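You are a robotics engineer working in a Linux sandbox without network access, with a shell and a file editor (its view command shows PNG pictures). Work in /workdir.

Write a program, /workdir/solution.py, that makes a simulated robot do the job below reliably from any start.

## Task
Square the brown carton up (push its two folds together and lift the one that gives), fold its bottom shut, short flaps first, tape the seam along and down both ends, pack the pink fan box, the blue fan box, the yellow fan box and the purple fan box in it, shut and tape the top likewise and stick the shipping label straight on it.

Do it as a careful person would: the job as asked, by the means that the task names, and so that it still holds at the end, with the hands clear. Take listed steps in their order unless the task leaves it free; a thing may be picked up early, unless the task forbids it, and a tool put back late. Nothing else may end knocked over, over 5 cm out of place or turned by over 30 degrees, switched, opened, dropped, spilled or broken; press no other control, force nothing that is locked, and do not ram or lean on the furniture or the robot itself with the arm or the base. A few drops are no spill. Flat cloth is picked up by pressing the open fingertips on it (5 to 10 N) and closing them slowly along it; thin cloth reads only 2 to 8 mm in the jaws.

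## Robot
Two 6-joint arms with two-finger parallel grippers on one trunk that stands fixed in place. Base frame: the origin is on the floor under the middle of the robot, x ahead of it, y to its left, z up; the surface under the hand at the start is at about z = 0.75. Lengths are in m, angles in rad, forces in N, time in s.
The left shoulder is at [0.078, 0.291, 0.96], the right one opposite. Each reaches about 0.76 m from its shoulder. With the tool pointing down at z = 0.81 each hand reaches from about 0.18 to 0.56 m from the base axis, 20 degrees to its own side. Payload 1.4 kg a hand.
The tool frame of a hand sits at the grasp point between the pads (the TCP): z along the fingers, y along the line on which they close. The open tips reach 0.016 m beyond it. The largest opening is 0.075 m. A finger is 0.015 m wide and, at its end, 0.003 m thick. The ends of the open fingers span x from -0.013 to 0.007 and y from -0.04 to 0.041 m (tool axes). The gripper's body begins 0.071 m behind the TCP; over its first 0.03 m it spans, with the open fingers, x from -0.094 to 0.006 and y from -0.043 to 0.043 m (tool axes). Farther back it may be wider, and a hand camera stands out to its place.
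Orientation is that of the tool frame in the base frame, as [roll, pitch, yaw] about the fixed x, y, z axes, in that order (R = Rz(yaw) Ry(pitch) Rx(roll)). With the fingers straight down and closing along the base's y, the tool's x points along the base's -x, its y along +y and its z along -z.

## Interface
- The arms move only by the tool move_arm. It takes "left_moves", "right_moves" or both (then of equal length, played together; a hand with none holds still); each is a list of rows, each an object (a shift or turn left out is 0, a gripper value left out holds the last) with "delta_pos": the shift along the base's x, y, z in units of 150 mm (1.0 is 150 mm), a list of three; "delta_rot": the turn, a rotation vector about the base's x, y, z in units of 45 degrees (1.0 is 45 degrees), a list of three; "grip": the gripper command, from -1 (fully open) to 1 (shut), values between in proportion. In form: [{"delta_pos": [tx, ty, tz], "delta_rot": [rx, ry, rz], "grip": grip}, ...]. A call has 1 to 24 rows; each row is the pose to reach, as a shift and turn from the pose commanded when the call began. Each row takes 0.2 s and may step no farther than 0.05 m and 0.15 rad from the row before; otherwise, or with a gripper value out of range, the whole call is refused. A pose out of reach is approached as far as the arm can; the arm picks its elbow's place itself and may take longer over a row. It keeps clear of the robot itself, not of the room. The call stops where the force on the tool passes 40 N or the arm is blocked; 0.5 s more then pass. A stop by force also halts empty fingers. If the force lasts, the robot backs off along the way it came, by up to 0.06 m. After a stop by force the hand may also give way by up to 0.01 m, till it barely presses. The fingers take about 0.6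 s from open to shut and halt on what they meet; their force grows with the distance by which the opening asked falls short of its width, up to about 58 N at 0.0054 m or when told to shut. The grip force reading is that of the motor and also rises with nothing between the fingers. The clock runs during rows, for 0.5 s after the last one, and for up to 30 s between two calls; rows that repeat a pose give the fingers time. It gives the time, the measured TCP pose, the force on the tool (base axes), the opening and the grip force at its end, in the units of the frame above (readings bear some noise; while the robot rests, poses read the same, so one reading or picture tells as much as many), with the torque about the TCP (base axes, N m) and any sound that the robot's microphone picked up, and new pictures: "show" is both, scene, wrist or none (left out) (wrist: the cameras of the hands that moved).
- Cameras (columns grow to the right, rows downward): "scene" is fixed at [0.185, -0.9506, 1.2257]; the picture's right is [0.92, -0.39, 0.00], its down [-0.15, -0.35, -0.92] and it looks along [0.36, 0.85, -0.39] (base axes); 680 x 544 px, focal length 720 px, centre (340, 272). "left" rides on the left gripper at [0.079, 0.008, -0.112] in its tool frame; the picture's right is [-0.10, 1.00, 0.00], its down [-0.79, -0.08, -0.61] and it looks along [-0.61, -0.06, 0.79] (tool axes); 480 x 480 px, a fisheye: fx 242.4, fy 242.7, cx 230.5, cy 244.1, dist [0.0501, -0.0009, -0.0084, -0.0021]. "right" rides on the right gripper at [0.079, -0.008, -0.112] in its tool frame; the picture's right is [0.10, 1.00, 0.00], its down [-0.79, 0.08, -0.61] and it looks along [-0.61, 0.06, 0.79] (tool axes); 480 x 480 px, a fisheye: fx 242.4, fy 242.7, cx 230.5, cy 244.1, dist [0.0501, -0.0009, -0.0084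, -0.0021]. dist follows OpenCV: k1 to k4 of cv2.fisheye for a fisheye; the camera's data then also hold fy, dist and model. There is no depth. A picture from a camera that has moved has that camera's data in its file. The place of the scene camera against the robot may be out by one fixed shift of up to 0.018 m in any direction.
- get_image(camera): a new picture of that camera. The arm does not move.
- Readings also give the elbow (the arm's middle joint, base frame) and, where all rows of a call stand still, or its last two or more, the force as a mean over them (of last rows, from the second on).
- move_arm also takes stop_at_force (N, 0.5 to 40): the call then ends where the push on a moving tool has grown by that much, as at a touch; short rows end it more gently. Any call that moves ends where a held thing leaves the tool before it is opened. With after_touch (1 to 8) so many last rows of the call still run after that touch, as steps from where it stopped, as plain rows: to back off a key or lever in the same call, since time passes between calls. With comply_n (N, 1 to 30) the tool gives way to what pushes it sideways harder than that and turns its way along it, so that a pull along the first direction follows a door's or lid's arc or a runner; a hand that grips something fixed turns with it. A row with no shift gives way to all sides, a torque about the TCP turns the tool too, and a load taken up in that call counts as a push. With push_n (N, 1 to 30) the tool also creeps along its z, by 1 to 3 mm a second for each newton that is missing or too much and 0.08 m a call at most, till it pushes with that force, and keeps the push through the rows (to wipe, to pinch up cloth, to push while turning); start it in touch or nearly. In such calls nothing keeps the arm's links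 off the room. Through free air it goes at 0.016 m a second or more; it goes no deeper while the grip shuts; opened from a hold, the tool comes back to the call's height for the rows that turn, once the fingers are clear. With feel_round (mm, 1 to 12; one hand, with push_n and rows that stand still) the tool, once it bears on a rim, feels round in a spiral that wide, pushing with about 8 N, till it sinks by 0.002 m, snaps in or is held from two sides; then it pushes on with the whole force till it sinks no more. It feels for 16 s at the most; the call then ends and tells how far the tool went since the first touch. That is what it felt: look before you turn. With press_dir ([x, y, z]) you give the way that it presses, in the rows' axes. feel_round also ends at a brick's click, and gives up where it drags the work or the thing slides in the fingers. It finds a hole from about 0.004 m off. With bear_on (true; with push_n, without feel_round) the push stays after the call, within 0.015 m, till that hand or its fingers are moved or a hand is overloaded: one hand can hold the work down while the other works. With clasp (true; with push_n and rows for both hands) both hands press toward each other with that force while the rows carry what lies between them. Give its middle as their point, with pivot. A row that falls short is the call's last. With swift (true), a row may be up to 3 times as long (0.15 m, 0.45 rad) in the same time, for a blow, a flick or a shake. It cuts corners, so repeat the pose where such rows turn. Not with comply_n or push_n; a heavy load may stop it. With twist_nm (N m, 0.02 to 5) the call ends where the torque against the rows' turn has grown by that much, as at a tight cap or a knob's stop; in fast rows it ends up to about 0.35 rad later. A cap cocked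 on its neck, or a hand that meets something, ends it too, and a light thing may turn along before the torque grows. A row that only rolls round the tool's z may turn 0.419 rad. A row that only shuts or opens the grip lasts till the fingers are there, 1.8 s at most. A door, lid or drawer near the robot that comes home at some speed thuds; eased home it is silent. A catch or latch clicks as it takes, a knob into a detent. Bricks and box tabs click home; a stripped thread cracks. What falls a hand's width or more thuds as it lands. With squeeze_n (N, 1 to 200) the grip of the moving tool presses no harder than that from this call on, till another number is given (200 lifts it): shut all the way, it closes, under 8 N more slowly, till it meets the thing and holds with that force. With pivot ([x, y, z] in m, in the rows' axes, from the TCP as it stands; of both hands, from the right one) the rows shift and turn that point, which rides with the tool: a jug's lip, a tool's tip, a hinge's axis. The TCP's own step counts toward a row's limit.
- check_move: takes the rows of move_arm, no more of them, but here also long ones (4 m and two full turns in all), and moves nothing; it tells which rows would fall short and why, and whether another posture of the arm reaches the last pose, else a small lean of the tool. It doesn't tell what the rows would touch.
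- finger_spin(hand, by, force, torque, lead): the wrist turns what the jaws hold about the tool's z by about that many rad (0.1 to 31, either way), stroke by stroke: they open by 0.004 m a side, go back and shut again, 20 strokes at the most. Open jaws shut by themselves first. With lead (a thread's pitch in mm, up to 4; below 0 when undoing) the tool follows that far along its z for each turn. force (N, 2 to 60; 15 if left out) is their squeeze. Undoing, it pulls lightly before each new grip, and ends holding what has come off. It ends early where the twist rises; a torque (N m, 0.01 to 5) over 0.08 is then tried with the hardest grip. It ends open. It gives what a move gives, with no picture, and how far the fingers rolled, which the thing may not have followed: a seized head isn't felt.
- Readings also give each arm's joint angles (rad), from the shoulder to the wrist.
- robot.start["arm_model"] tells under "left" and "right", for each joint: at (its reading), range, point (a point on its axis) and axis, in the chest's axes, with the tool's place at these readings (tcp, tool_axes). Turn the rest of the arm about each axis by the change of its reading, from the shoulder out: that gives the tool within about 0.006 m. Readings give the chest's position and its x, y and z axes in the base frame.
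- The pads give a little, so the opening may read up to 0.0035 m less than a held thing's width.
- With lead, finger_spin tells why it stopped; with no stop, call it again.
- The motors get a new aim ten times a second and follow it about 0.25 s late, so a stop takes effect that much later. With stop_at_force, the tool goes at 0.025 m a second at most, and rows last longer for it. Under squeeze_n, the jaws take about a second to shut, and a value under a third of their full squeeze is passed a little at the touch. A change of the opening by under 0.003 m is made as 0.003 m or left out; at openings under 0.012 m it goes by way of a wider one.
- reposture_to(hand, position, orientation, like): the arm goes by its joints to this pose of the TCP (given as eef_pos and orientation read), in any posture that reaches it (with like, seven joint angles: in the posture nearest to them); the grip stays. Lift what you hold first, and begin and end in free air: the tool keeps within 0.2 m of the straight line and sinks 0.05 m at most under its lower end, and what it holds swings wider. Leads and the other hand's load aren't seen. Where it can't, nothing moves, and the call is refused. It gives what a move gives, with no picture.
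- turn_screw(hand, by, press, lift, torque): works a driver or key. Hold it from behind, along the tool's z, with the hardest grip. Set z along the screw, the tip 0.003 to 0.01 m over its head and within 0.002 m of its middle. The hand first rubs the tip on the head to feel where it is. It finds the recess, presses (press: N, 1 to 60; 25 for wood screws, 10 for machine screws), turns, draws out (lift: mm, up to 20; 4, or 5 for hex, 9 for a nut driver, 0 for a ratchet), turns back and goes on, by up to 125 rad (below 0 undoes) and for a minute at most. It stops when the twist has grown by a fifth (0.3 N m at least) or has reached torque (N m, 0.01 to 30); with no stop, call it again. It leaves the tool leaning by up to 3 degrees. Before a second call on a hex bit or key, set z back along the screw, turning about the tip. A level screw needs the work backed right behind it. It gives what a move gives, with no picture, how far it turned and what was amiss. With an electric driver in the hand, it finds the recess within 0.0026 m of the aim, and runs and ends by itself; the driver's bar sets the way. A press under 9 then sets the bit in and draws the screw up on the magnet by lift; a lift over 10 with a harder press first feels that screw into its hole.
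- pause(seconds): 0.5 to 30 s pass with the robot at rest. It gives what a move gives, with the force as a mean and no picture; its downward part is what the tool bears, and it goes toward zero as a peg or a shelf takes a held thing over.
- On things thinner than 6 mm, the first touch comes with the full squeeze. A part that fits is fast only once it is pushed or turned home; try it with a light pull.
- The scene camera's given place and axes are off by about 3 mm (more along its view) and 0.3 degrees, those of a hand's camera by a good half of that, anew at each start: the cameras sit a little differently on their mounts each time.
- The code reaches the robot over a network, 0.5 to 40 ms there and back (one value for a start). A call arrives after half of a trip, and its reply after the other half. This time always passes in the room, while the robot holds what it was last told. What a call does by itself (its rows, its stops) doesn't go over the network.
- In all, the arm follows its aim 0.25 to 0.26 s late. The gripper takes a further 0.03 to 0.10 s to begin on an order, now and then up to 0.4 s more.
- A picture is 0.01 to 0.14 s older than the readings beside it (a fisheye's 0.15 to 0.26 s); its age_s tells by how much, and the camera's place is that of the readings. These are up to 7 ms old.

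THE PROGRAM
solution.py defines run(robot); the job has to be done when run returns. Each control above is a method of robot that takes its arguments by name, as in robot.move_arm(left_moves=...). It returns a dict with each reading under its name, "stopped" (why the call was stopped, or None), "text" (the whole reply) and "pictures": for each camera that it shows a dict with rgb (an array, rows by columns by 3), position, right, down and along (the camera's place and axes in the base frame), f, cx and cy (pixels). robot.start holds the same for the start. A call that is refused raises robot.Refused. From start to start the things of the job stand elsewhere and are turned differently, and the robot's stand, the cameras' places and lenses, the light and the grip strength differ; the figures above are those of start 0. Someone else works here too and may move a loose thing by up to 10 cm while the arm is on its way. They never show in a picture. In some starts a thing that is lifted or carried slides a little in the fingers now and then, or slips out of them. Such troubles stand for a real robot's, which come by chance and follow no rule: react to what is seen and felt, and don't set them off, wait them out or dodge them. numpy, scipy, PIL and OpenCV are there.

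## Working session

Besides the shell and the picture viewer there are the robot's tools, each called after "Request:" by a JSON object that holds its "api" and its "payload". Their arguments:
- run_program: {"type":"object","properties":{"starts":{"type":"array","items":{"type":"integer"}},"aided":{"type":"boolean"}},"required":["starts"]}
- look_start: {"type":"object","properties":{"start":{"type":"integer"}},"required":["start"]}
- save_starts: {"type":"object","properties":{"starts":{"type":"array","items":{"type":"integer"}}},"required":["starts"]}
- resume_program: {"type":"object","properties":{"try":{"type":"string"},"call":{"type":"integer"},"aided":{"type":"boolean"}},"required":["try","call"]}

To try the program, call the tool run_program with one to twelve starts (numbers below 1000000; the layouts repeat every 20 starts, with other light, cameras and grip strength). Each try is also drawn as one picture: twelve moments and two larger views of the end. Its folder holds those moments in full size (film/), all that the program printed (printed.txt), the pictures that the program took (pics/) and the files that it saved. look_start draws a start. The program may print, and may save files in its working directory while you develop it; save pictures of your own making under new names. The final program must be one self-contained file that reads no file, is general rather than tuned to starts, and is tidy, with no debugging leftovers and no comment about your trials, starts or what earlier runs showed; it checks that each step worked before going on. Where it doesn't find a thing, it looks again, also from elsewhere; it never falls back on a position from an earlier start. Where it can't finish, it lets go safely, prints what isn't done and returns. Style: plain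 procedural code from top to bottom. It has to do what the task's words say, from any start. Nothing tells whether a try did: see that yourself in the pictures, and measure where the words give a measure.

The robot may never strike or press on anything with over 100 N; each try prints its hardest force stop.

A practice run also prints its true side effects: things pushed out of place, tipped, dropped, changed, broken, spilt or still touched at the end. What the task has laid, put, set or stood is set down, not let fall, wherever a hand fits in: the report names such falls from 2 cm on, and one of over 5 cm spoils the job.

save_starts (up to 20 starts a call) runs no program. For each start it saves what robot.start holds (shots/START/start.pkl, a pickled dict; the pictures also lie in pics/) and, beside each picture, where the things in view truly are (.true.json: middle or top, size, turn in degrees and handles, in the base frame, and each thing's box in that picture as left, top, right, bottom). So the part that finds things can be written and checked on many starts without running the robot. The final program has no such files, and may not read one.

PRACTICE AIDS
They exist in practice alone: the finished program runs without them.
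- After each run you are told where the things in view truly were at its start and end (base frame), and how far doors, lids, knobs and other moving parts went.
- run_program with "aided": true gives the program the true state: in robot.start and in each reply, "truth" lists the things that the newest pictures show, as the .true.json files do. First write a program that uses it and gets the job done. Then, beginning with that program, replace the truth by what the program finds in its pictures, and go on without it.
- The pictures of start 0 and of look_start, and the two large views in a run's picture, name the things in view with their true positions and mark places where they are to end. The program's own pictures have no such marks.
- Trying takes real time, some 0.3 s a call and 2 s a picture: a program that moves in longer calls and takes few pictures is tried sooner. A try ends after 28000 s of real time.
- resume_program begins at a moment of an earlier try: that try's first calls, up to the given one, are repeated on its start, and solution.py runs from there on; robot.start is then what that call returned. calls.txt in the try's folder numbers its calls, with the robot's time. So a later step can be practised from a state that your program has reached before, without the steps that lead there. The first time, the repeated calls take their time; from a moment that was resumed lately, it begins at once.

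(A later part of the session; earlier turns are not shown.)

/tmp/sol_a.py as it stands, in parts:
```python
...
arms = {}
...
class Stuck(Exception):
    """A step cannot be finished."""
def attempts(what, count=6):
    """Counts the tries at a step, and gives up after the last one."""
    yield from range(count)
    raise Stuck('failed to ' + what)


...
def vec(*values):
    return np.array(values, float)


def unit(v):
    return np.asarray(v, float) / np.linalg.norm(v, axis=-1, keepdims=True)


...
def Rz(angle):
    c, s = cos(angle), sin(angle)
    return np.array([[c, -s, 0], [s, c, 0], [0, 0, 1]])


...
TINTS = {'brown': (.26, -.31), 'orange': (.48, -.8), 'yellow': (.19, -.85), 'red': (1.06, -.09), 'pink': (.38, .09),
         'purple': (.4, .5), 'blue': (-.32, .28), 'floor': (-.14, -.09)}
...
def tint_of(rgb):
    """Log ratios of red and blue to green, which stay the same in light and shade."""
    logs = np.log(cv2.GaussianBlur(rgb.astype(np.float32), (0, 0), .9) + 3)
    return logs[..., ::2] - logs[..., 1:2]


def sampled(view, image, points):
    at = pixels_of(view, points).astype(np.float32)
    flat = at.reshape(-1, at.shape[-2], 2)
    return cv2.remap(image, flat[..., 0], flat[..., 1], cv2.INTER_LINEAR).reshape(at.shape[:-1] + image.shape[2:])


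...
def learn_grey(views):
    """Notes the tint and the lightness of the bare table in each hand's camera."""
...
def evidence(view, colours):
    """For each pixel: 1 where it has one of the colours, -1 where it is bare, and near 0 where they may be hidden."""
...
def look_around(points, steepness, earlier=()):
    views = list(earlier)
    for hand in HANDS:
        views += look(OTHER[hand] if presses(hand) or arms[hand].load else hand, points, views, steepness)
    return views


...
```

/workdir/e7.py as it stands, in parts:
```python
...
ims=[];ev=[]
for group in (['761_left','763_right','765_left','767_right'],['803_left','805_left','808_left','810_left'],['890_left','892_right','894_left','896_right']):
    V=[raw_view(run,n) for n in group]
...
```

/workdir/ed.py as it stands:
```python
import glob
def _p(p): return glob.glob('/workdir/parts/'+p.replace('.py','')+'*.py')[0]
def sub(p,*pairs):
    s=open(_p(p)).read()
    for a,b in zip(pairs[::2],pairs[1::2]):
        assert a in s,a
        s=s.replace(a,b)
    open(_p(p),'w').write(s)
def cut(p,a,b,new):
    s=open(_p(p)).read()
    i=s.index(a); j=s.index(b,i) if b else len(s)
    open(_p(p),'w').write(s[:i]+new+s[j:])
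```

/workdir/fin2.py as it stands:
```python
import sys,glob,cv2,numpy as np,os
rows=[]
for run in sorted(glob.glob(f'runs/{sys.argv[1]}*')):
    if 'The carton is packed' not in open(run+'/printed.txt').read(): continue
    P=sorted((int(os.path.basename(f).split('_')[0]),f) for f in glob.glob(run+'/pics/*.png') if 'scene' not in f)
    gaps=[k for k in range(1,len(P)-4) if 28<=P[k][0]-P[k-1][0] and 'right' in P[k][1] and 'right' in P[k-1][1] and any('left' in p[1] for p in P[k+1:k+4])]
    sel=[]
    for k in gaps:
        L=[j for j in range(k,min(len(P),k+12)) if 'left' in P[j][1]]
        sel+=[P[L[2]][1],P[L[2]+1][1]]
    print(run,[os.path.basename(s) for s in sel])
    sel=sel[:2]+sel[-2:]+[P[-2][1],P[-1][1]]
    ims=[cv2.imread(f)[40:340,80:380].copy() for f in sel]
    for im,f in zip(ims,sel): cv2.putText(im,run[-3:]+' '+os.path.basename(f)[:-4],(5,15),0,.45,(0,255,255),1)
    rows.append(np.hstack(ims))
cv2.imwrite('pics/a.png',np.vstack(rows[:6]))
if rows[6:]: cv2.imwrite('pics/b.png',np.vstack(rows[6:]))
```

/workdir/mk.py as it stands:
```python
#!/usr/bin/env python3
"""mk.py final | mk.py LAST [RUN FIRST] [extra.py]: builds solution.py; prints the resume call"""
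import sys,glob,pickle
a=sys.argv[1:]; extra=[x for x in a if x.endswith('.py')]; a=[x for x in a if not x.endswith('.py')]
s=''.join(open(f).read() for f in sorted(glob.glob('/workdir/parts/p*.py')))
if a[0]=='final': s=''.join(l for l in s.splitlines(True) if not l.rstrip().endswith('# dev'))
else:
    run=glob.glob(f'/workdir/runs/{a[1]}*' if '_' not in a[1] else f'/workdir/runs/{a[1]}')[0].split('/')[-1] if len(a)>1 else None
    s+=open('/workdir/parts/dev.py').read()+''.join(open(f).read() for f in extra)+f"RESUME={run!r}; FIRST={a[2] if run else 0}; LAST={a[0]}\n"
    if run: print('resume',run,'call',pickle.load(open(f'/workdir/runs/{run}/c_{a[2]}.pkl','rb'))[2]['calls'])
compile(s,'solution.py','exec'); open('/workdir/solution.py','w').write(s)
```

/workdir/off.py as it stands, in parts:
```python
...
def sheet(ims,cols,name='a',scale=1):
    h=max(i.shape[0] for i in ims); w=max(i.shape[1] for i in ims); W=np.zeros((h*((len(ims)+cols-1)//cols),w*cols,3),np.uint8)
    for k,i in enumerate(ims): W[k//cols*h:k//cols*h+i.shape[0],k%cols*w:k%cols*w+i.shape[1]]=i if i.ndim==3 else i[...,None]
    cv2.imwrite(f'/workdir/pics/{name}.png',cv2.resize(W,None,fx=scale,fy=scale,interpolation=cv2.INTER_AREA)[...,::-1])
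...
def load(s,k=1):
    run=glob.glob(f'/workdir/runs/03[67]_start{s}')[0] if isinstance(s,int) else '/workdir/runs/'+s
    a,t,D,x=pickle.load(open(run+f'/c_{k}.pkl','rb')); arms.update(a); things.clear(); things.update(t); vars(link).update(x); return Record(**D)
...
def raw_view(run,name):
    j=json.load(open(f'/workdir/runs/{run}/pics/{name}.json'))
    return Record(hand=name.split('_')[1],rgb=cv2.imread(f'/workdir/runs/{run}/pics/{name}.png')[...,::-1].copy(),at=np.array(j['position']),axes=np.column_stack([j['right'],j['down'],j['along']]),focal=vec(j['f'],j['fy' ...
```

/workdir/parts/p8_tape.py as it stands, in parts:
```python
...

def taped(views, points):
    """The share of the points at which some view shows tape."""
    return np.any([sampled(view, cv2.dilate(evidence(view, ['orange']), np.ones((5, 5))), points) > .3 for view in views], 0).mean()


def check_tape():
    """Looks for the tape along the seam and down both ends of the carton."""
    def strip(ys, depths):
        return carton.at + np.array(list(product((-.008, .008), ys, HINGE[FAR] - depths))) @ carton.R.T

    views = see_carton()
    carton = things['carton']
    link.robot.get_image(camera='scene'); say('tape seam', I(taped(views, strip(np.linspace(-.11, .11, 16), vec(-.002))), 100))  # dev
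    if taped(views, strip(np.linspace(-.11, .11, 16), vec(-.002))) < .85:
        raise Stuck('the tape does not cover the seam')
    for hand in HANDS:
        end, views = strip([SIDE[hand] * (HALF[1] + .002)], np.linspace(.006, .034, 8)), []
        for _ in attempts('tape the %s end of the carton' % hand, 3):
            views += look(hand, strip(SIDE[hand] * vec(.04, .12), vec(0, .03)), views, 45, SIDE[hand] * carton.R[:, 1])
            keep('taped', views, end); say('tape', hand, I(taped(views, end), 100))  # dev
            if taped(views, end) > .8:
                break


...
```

View /workdir/pics/a.png

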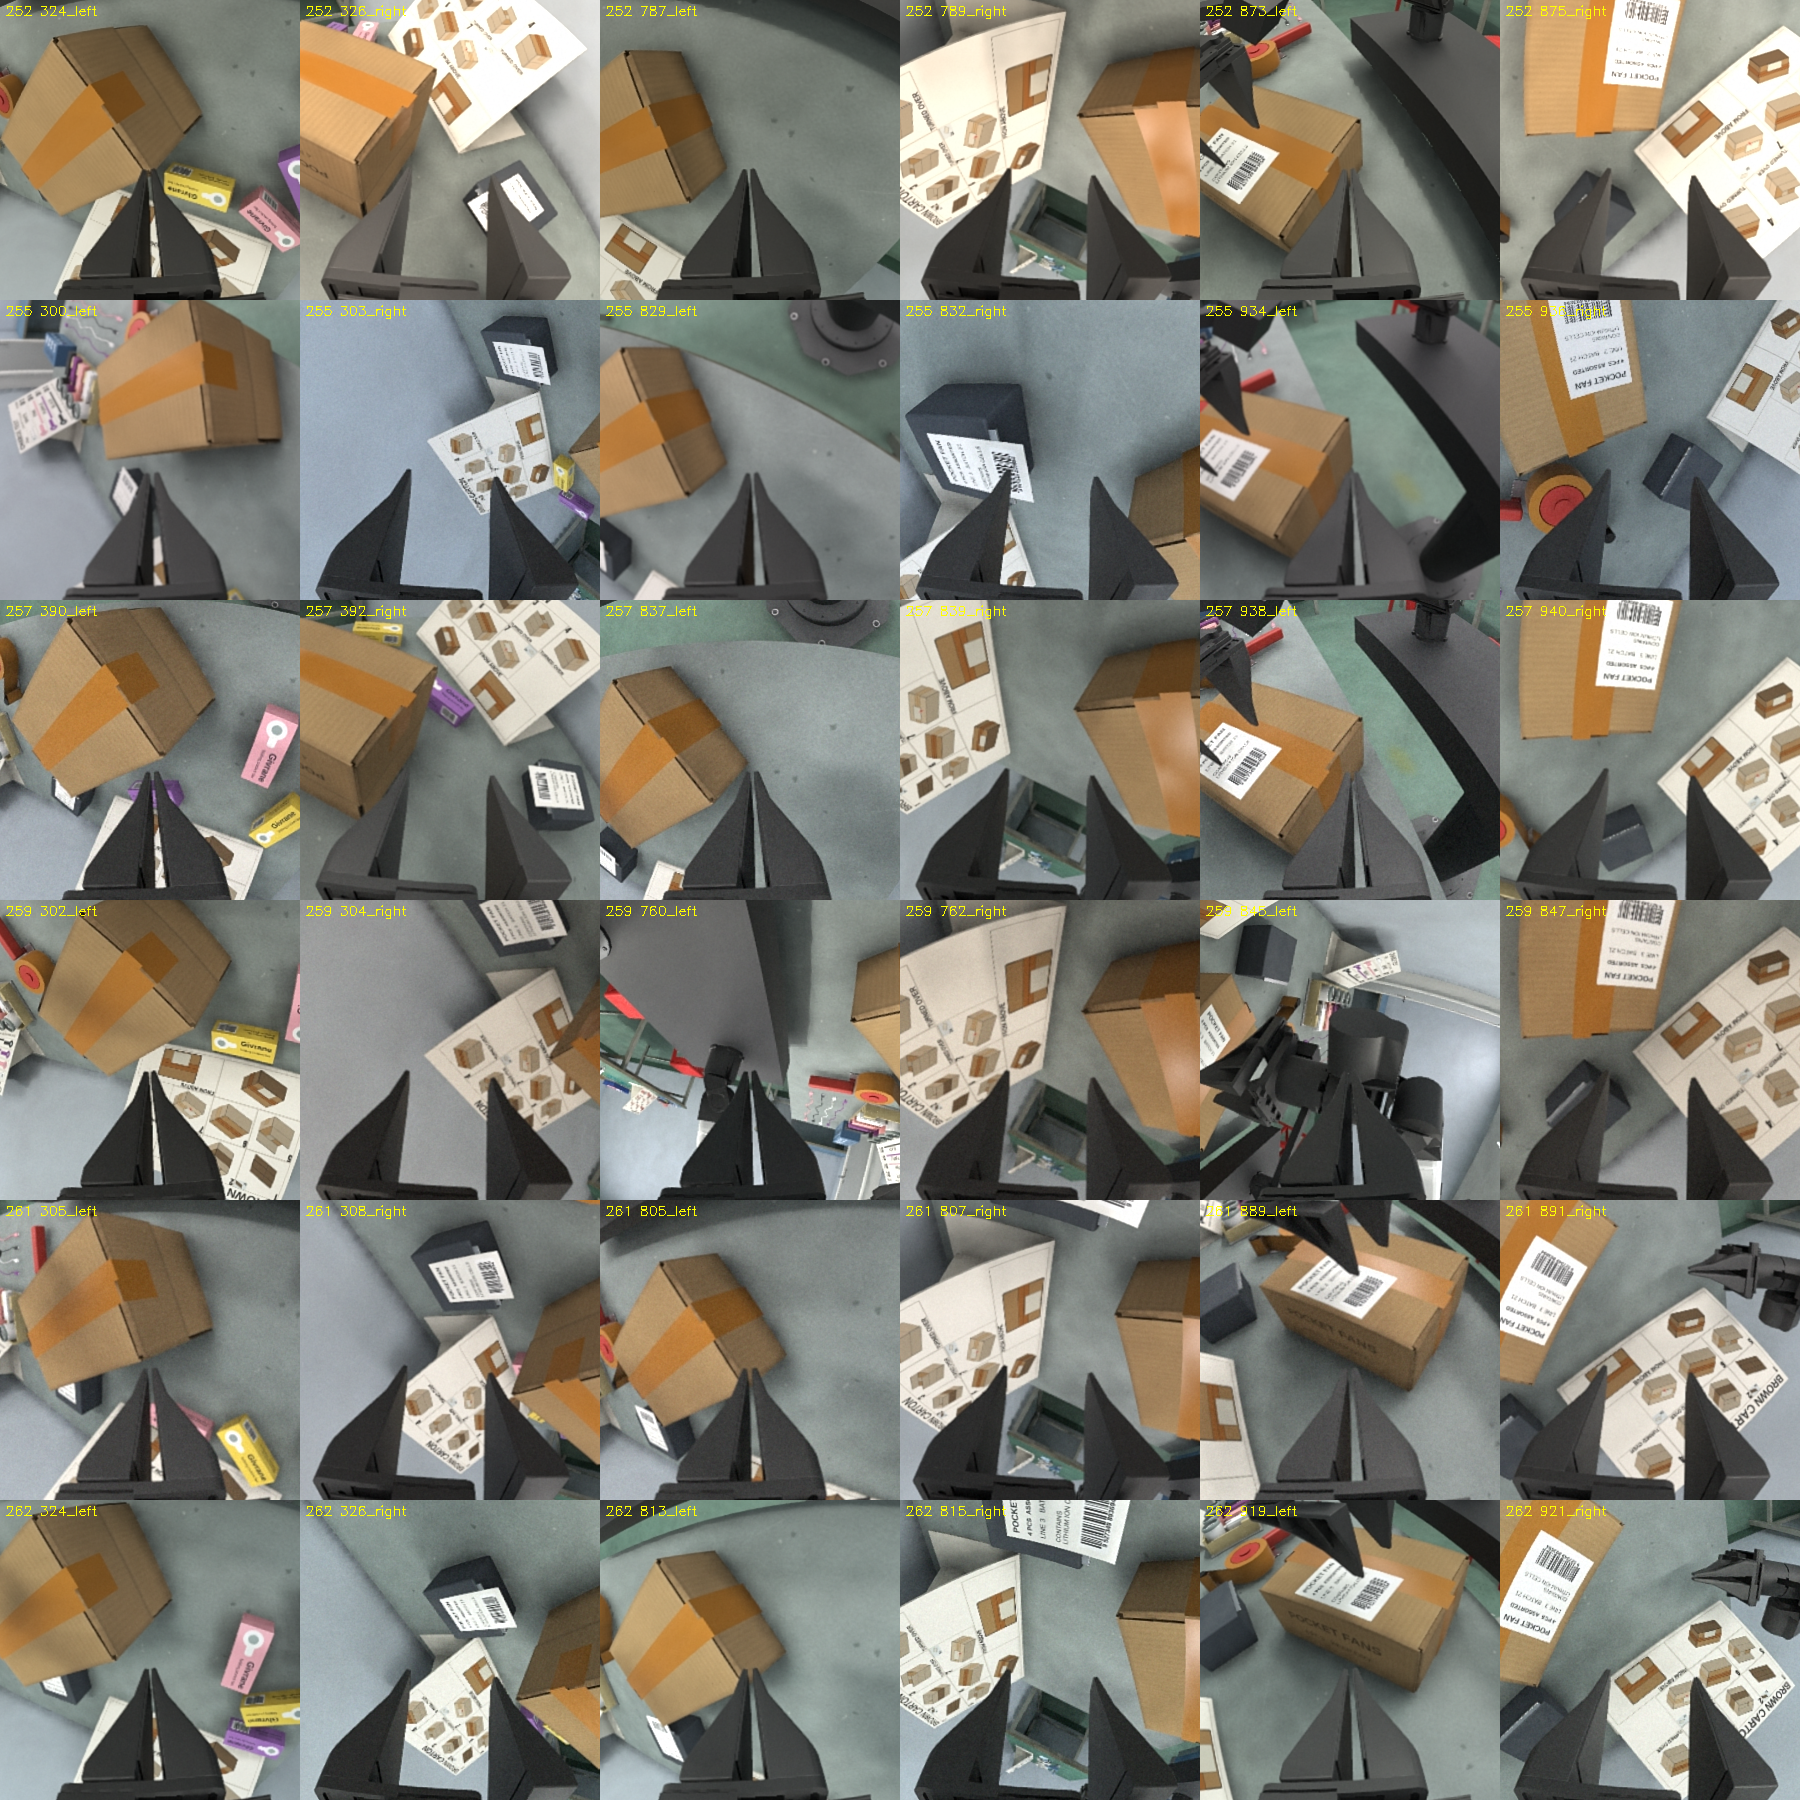

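View /workdir/pics/b.png

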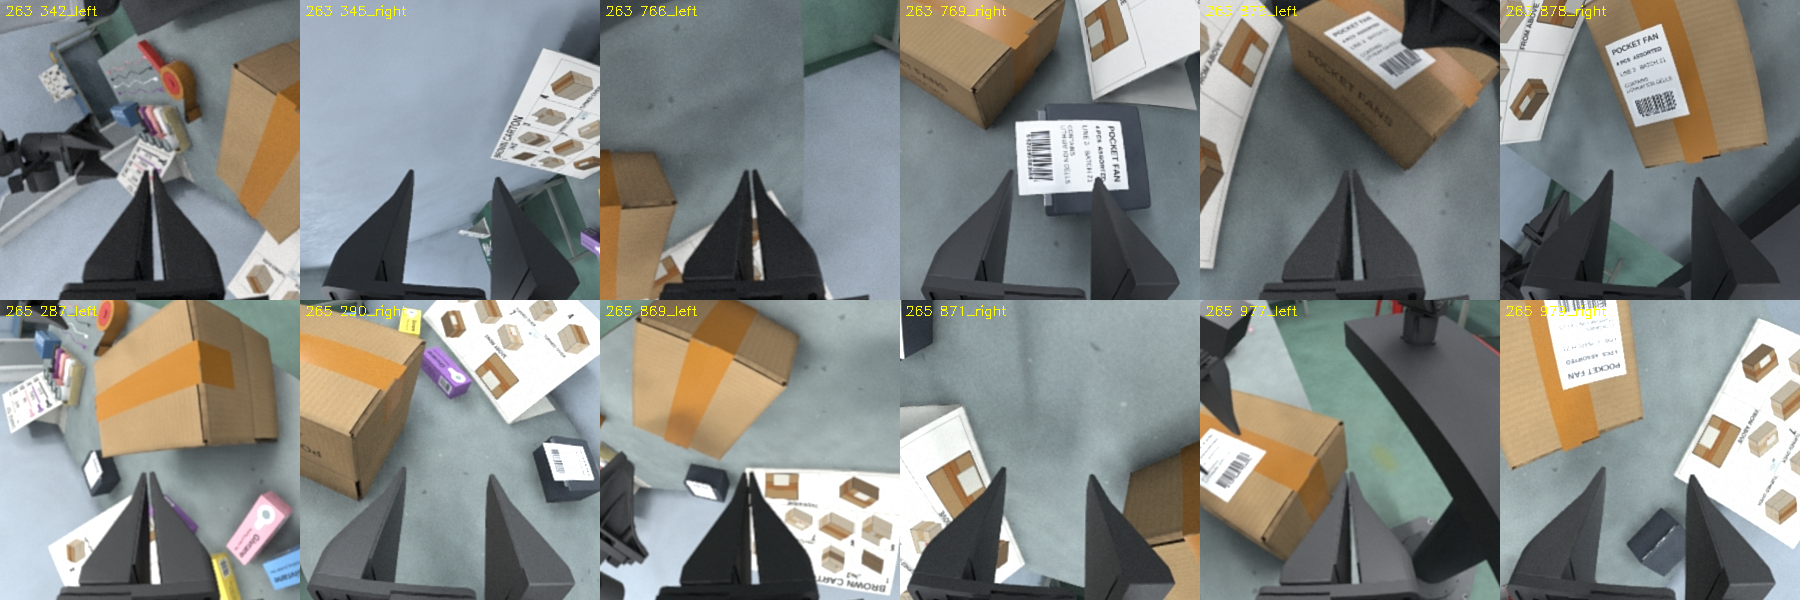

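```bash
cd /workdir; ls runs/084_start264/pics | grep png | sort -n | tail -66 | head -18| tr '\n' ' '; cat > e9.py <<'E'
from off import *
import os
run='084_start264'
N=sorted((os.path.basename(f)[:-4] for f in glob.glob(f'runs/{run}/pics/*.png') if 'scene' not in f),key=lambda n:int(n.split('_')[0]))
ims=[]
for n in N[-62:-54]+['1010_left','1012_right','1144_left','1146_right']:
    im=raw_view(run,n).rgb[:380].copy(); cv2.putText(im,n,(5,25),0,.8,(255,0,0),2); ims.append(im)
sheet(ims,4,'c')
E
python3 e9.py
```

```text
773_left.png 775_right.png 832_right.png 834_right.png 836_right.png 838_right.png 841_right.png 852_right.png 886_right.png 888_left.png 890_right.png 892_left.png 894_right.png 905_left.png 907_right.png 910_left.png 912_right.png 914_right.png 
```

View /workdir/pics/c.png

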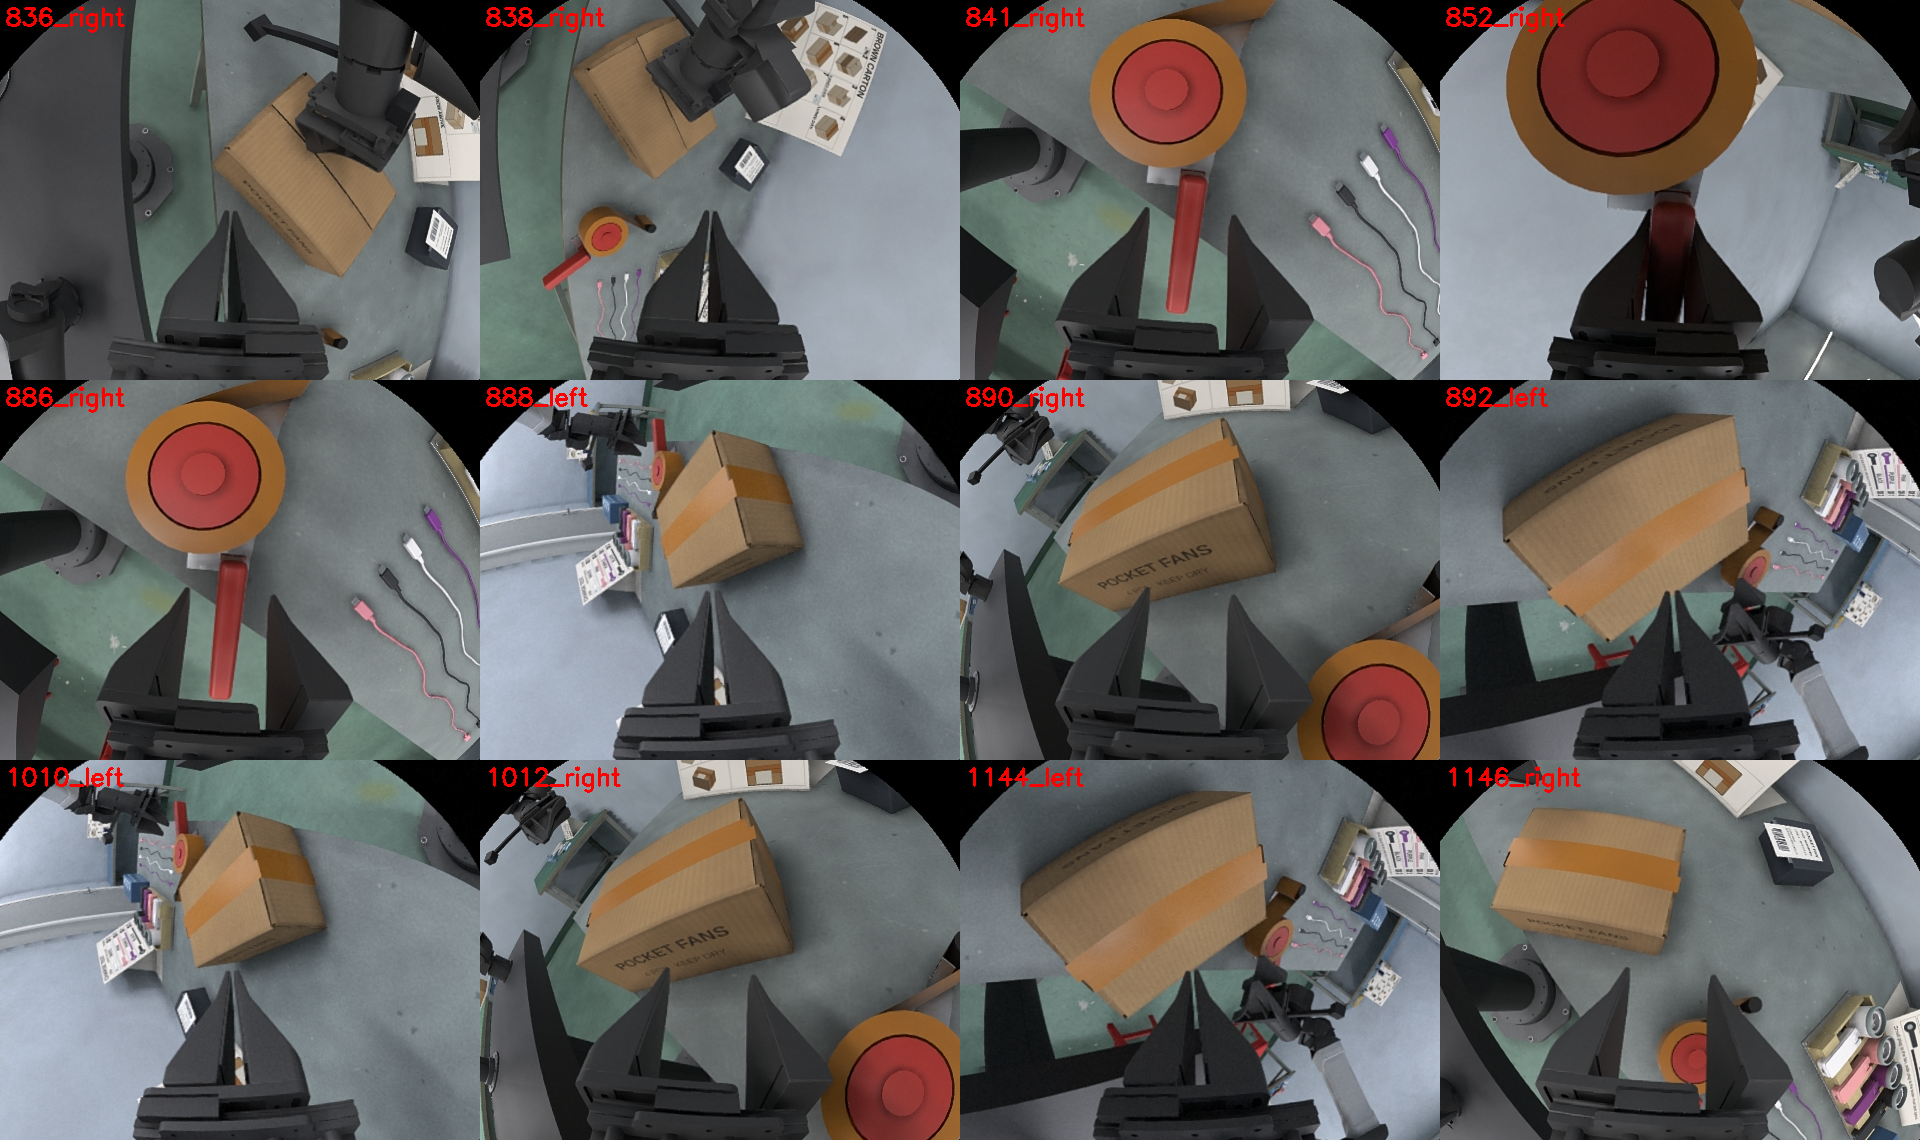

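```bash
cd /workdir; cat > e8.py <<'E'
from off import *
import os
def pics(run): return sorted((os.path.basename(f)[:-4] for f in glob.glob(f'runs/{run}/pics/*.png') if 'scene' not in f),key=lambda n:int(n.split('_')[0]))
for d in sorted(glob.glob('runs/08[024]_*')):
    print(d[5:], ' '.join(n.split('_')[0]+n.split('_')[1][0] for n in pics(d[5:])[-9:]))
load('075_start230',14); run='084_start264'
learn_grey([raw_view(run,n) for n in pics(run)[:18]])
ims=[];ev=[];rel=[]
for n in ['836_right','838_right','888_left','890_right','892_left','894_right']:
    v=raw_view(run,n); ims.append(v.rgb[:330]); ev.append(((evidence(v,['orange'])+1)*127).astype(np.uint8)[:330])
    depth=(tint_of(v.rgb)-arms[v.hand].grey)@unit(vec(*TINTS['orange'])); card=np.median(depth[evidence(v,['brown'])>.5]); print(n,card)
    r=depth/card; rel.append(np.dstack([(r>1.3),(r>1.4),(r>1.5)]).astype(np.uint8)[:330]*255)
run='084_start258'
sheet(ims+ev+rel+[raw_view(run,n).rgb[:330] for n in pics(run)[-6:]],6,scale=.66)
E
rm -f pics/a.png; python3 e8.py
```

```text
080_start232 755r 756r 765l 767l 769l 771l 778l 833l 835r
080_start233 499l 500l 503l 504r 506r 508r 510r 512r 516r
080_start234 789r 790r 798l 800l 803l 805l 812l 867l 869r
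080_start235 786r 787r 796l 798l 800l 802l 809l 866l 868r
080_start236 819r 820r 830l 832l 834l 836l 845l 899l 901r
080_start237 755r 756r 767l 769l 772l 774l 781l 836l 838r
080_start238 758r 759r 766l 768l 770l 772l 782l 838l 840r
080_start239 967r 968r 977l 979l 982l 984l 993l 1049l 1051r
080_start240 792r 793r 803l 805l 808l 810l 818l 872l 874r
080_start241 758r 759r 768l 770l 772l 774l 781l 836l 838r
080_start242 804r 805r 816l 818l 820l 822l 830l 884l 886r
080_start243 761r 762r 776l 778l 780l 782l 790l 844l 846r
082_start244 885r 886r 897l 899l 902l 904l 912l 967l 969r
082_start245 1103l 1105r 1154l 1156r 1158l 1160r 1162r 1164r 1166r
082_start246 760r 761r 769l 772l 775l 777l 786l 842l 844r
082_start247 791r 792r 804l 806l 809l 811l 819l 874l 877r
082_start248 779r 780r 789l 791l 794l 796l 803l 859l 862r
082_start249 752r 753r 761l 764l 767l 769l 778l 833l 835r
082_start250 1041r 1057l 1059r 1061l 1063r 1065l 1067r 1069l 1071r
082_start251 809r 810r 820l 822l 825l 827l 837l 893l 895r
082_start253 763r 764r 773l 775l 778l 780l 788l 842l 844r
082_start254 925r 927r 937l 939r 941l 943r 945r 947r 949r
082_start256 835r 836r 847l 849l 851l 853l 859l 913l 915r
082_start260 767r 768r 778l 780l 783l 785l 795l 851l 853r
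084_start252 792r 793r 804l 806l 809l 811l 819l 873l 875r
084_start255 854r 855r 863l 865l 868l 870l 878l 934l 936r
084_start257 858r 859r 869l 871l 874l 876l 883l 938l 940r
084_start258 833r 847r 850r 851r 863l 865l 867l 869l 877l
084_start259 765r 766r 774l 776l 779l 781l 790l 845l 847r
084_start261 810r 811r 819l 821l 823l 825l 832l 889l 891r
084_start262 839r 840r 852l 854l 856l 858l 865l 919l 921r
084_start263 792r 793r 803l 806l 808l 811l 821l 876l 878r
084_start264 1144l 1146r 1157l 1159r 1162l 1164r 1166r 1169r 1171r
084_start265 895r 896r 906l 908l 910l 912l 921l 977l 979r
836_right 0.3955960148410558
838_right 0.3965994991561096
888_left 0.39129292980276853
890_right 0.3989176697714618
892_left 0.39685187799642946
894_right 0.3982583026430877
```

View /workdir/pics/a.png

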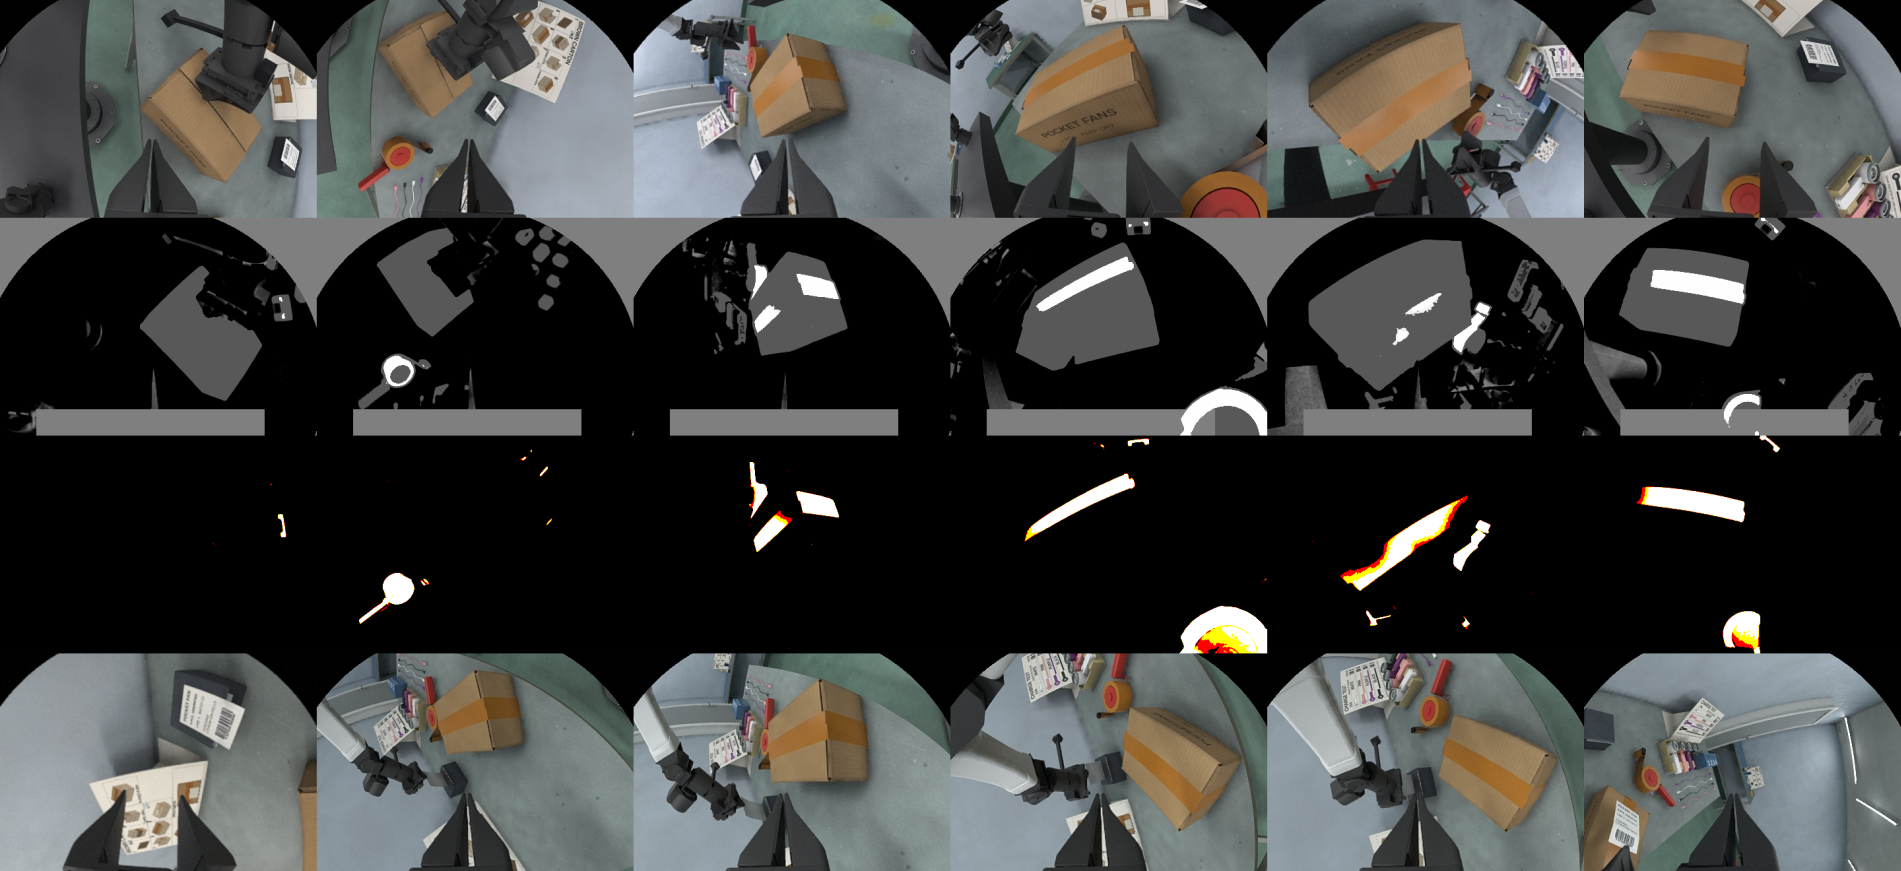

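```bash
cd /workdir; cat > e11.py <<'E'
from ed import *
sub('p8','''def taped(views, points):
    """The share of the points at which some view shows tape."""
    return np.any([sampled(view, cv2.dilate(evidence(view, ['orange']), np.ones((5, 5))), points) > .3 for view in views], 0).mean()
''','''def tape_pixels(view):
    """Where its sheen makes the tape look pale, it still has a deeper colour than the card."""
    card, tape = evidence(view, ['brown']) > .5, evidence(view, ['orange']) > .3
    if card.any():
        depth = (tint_of(view.rgb) - arms[view.hand].grey) @ TINTS['orange']
        tape |= card & (depth > 1.3 * np.median(depth[card])) & (view.rgb.max(-1) > 100)
    return cv2.dilate(np.float32(tape), np.ones((5, 5)))


def taped(views, points):
    """The share of the points at which some view shows tape."""
    return np.any([sampled(view, tape_pixels(view), points) > .5 for view in views], 0).mean()
''','''    if taped(views, strip(np.linspace(-.11, .11, 16), vec(-.002))) < .85:
        raise Stuck('the tape does not cover the seam')
''','''    seam = strip(np.linspace(-.11, .11, 16), vec(-.002))
    for tries in attempts('cover the seam with tape', 3):
        views = look_around(seam, 65 - 20 * tries, views) if tries else views
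        if taped(views, seam) > .85:
            break
''')
E
python3 e11.py; cat > e8.py <<'E'
from off import *
import os
def pics(run): return sorted((os.path.basename(f)[:-4] for f in glob.glob(f'runs/{run}/pics/*.png') if 'scene' not in f),key=lambda n:int(n.split('_')[0]))
load('075_start230',14); ims=[]
for run,last in (('084_start264','894_right'),('084_start252','787_left'),('084_start255','829_left'),('084_start257','837_left'),('084_start261','805_left'),('084_start263','766_left')):
    N=pics(run); learn_grey([raw_view(run,n) for n in N[:18]]); k=N.index(last)+(run[-3:]=='264')
    V=[raw_view(run,n) for n in N[k-10:k-7]+N[k-4:k]]
    for v in V:
        im=v.rgb.copy(); im[tape_pixels(v)>.5]=(0,255,255); ims.append(im[:340])
    if run[-3:]=='264':
        seam=vec(.4275,-.1685,.855)+np.array(list(product((-.008,.008),np.linspace(-.11,.11,16),[0])))@Rz(41).T
        print('bare',taped(V[:3],seam),'taped',taped(V[3:],seam))
sheet(ims,7,scale=.55)
E
rm -f pics/a.png; python3 e8.py; mv pics/a.png pics/c.png; python3 fin2.py 082_start260; ./mk.py final
```

```text
bare 0.0 taped 1.0
runs/082_start260 ['315_left.png', '317_right.png', '743_left.png', '745_right.png']
```

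View /workdir/pics/c.png

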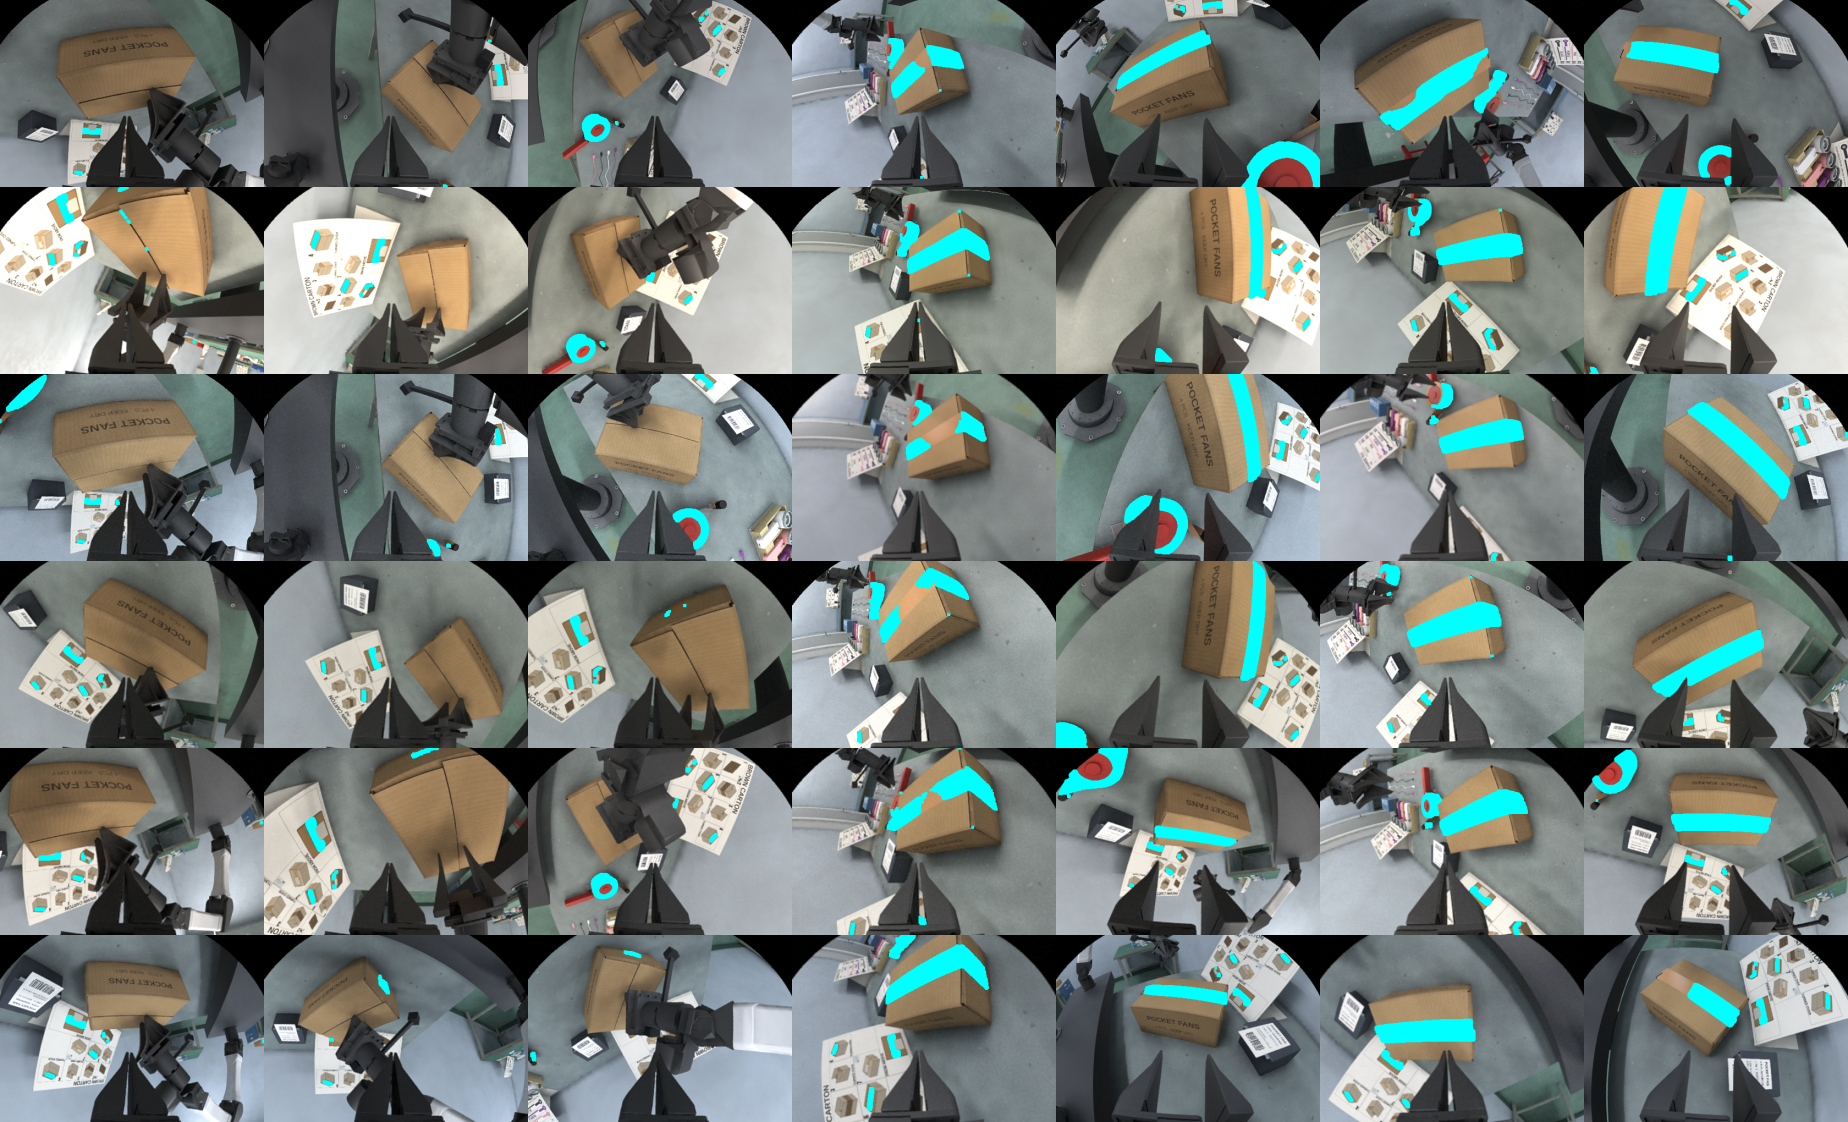

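```bash
cd /workdir; ./mk.py final; cp solution.py final_085.py; diff final_084.py final_085.py
```

```text
1985a1986,1994
> def tape_pixels(view):
>     """Where its sheen makes the tape look pale, it still has a deeper colour than the card."""
>     card, tape = evidence(view, ['brown']) > .5, evidence(view, ['orange']) > .3
>     if card.any():
>         depth = (tint_of(view.rgb) - arms[view.hand].grey) @ TINTS['orange']
>         tape |= card & (depth > 1.3 * np.median(depth[card])) & (view.rgb.max(-1) > 100)
>     return cv2.dilate(np.float32(tape), np.ones((5, 5)))
> 
> 
1988c1997
<     return np.any([sampled(view, cv2.dilate(evidence(view, ['orange']), np.ones((5, 5))), points) > .3 for view in views], 0).mean()
---
>     return np.any([sampled(view, tape_pixels(view), points) > .5 for view in views], 0).mean()
1998,1999c2007,2011
<     if taped(views, strip(np.linspace(-.11, .11, 16), vec(-.002))) < .85:
<         raise Stuck('the tape does not cover the seam')
---
>     seam = strip(np.linspace(-.11, .11, 16), vec(-.002))
>     for tries in attempts('cover the seam with tape', 3):
>         views = look_around(seam, 65 - 20 * tries, views) if tries else views
>         if taped(views, seam) > .85:
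>             break
```

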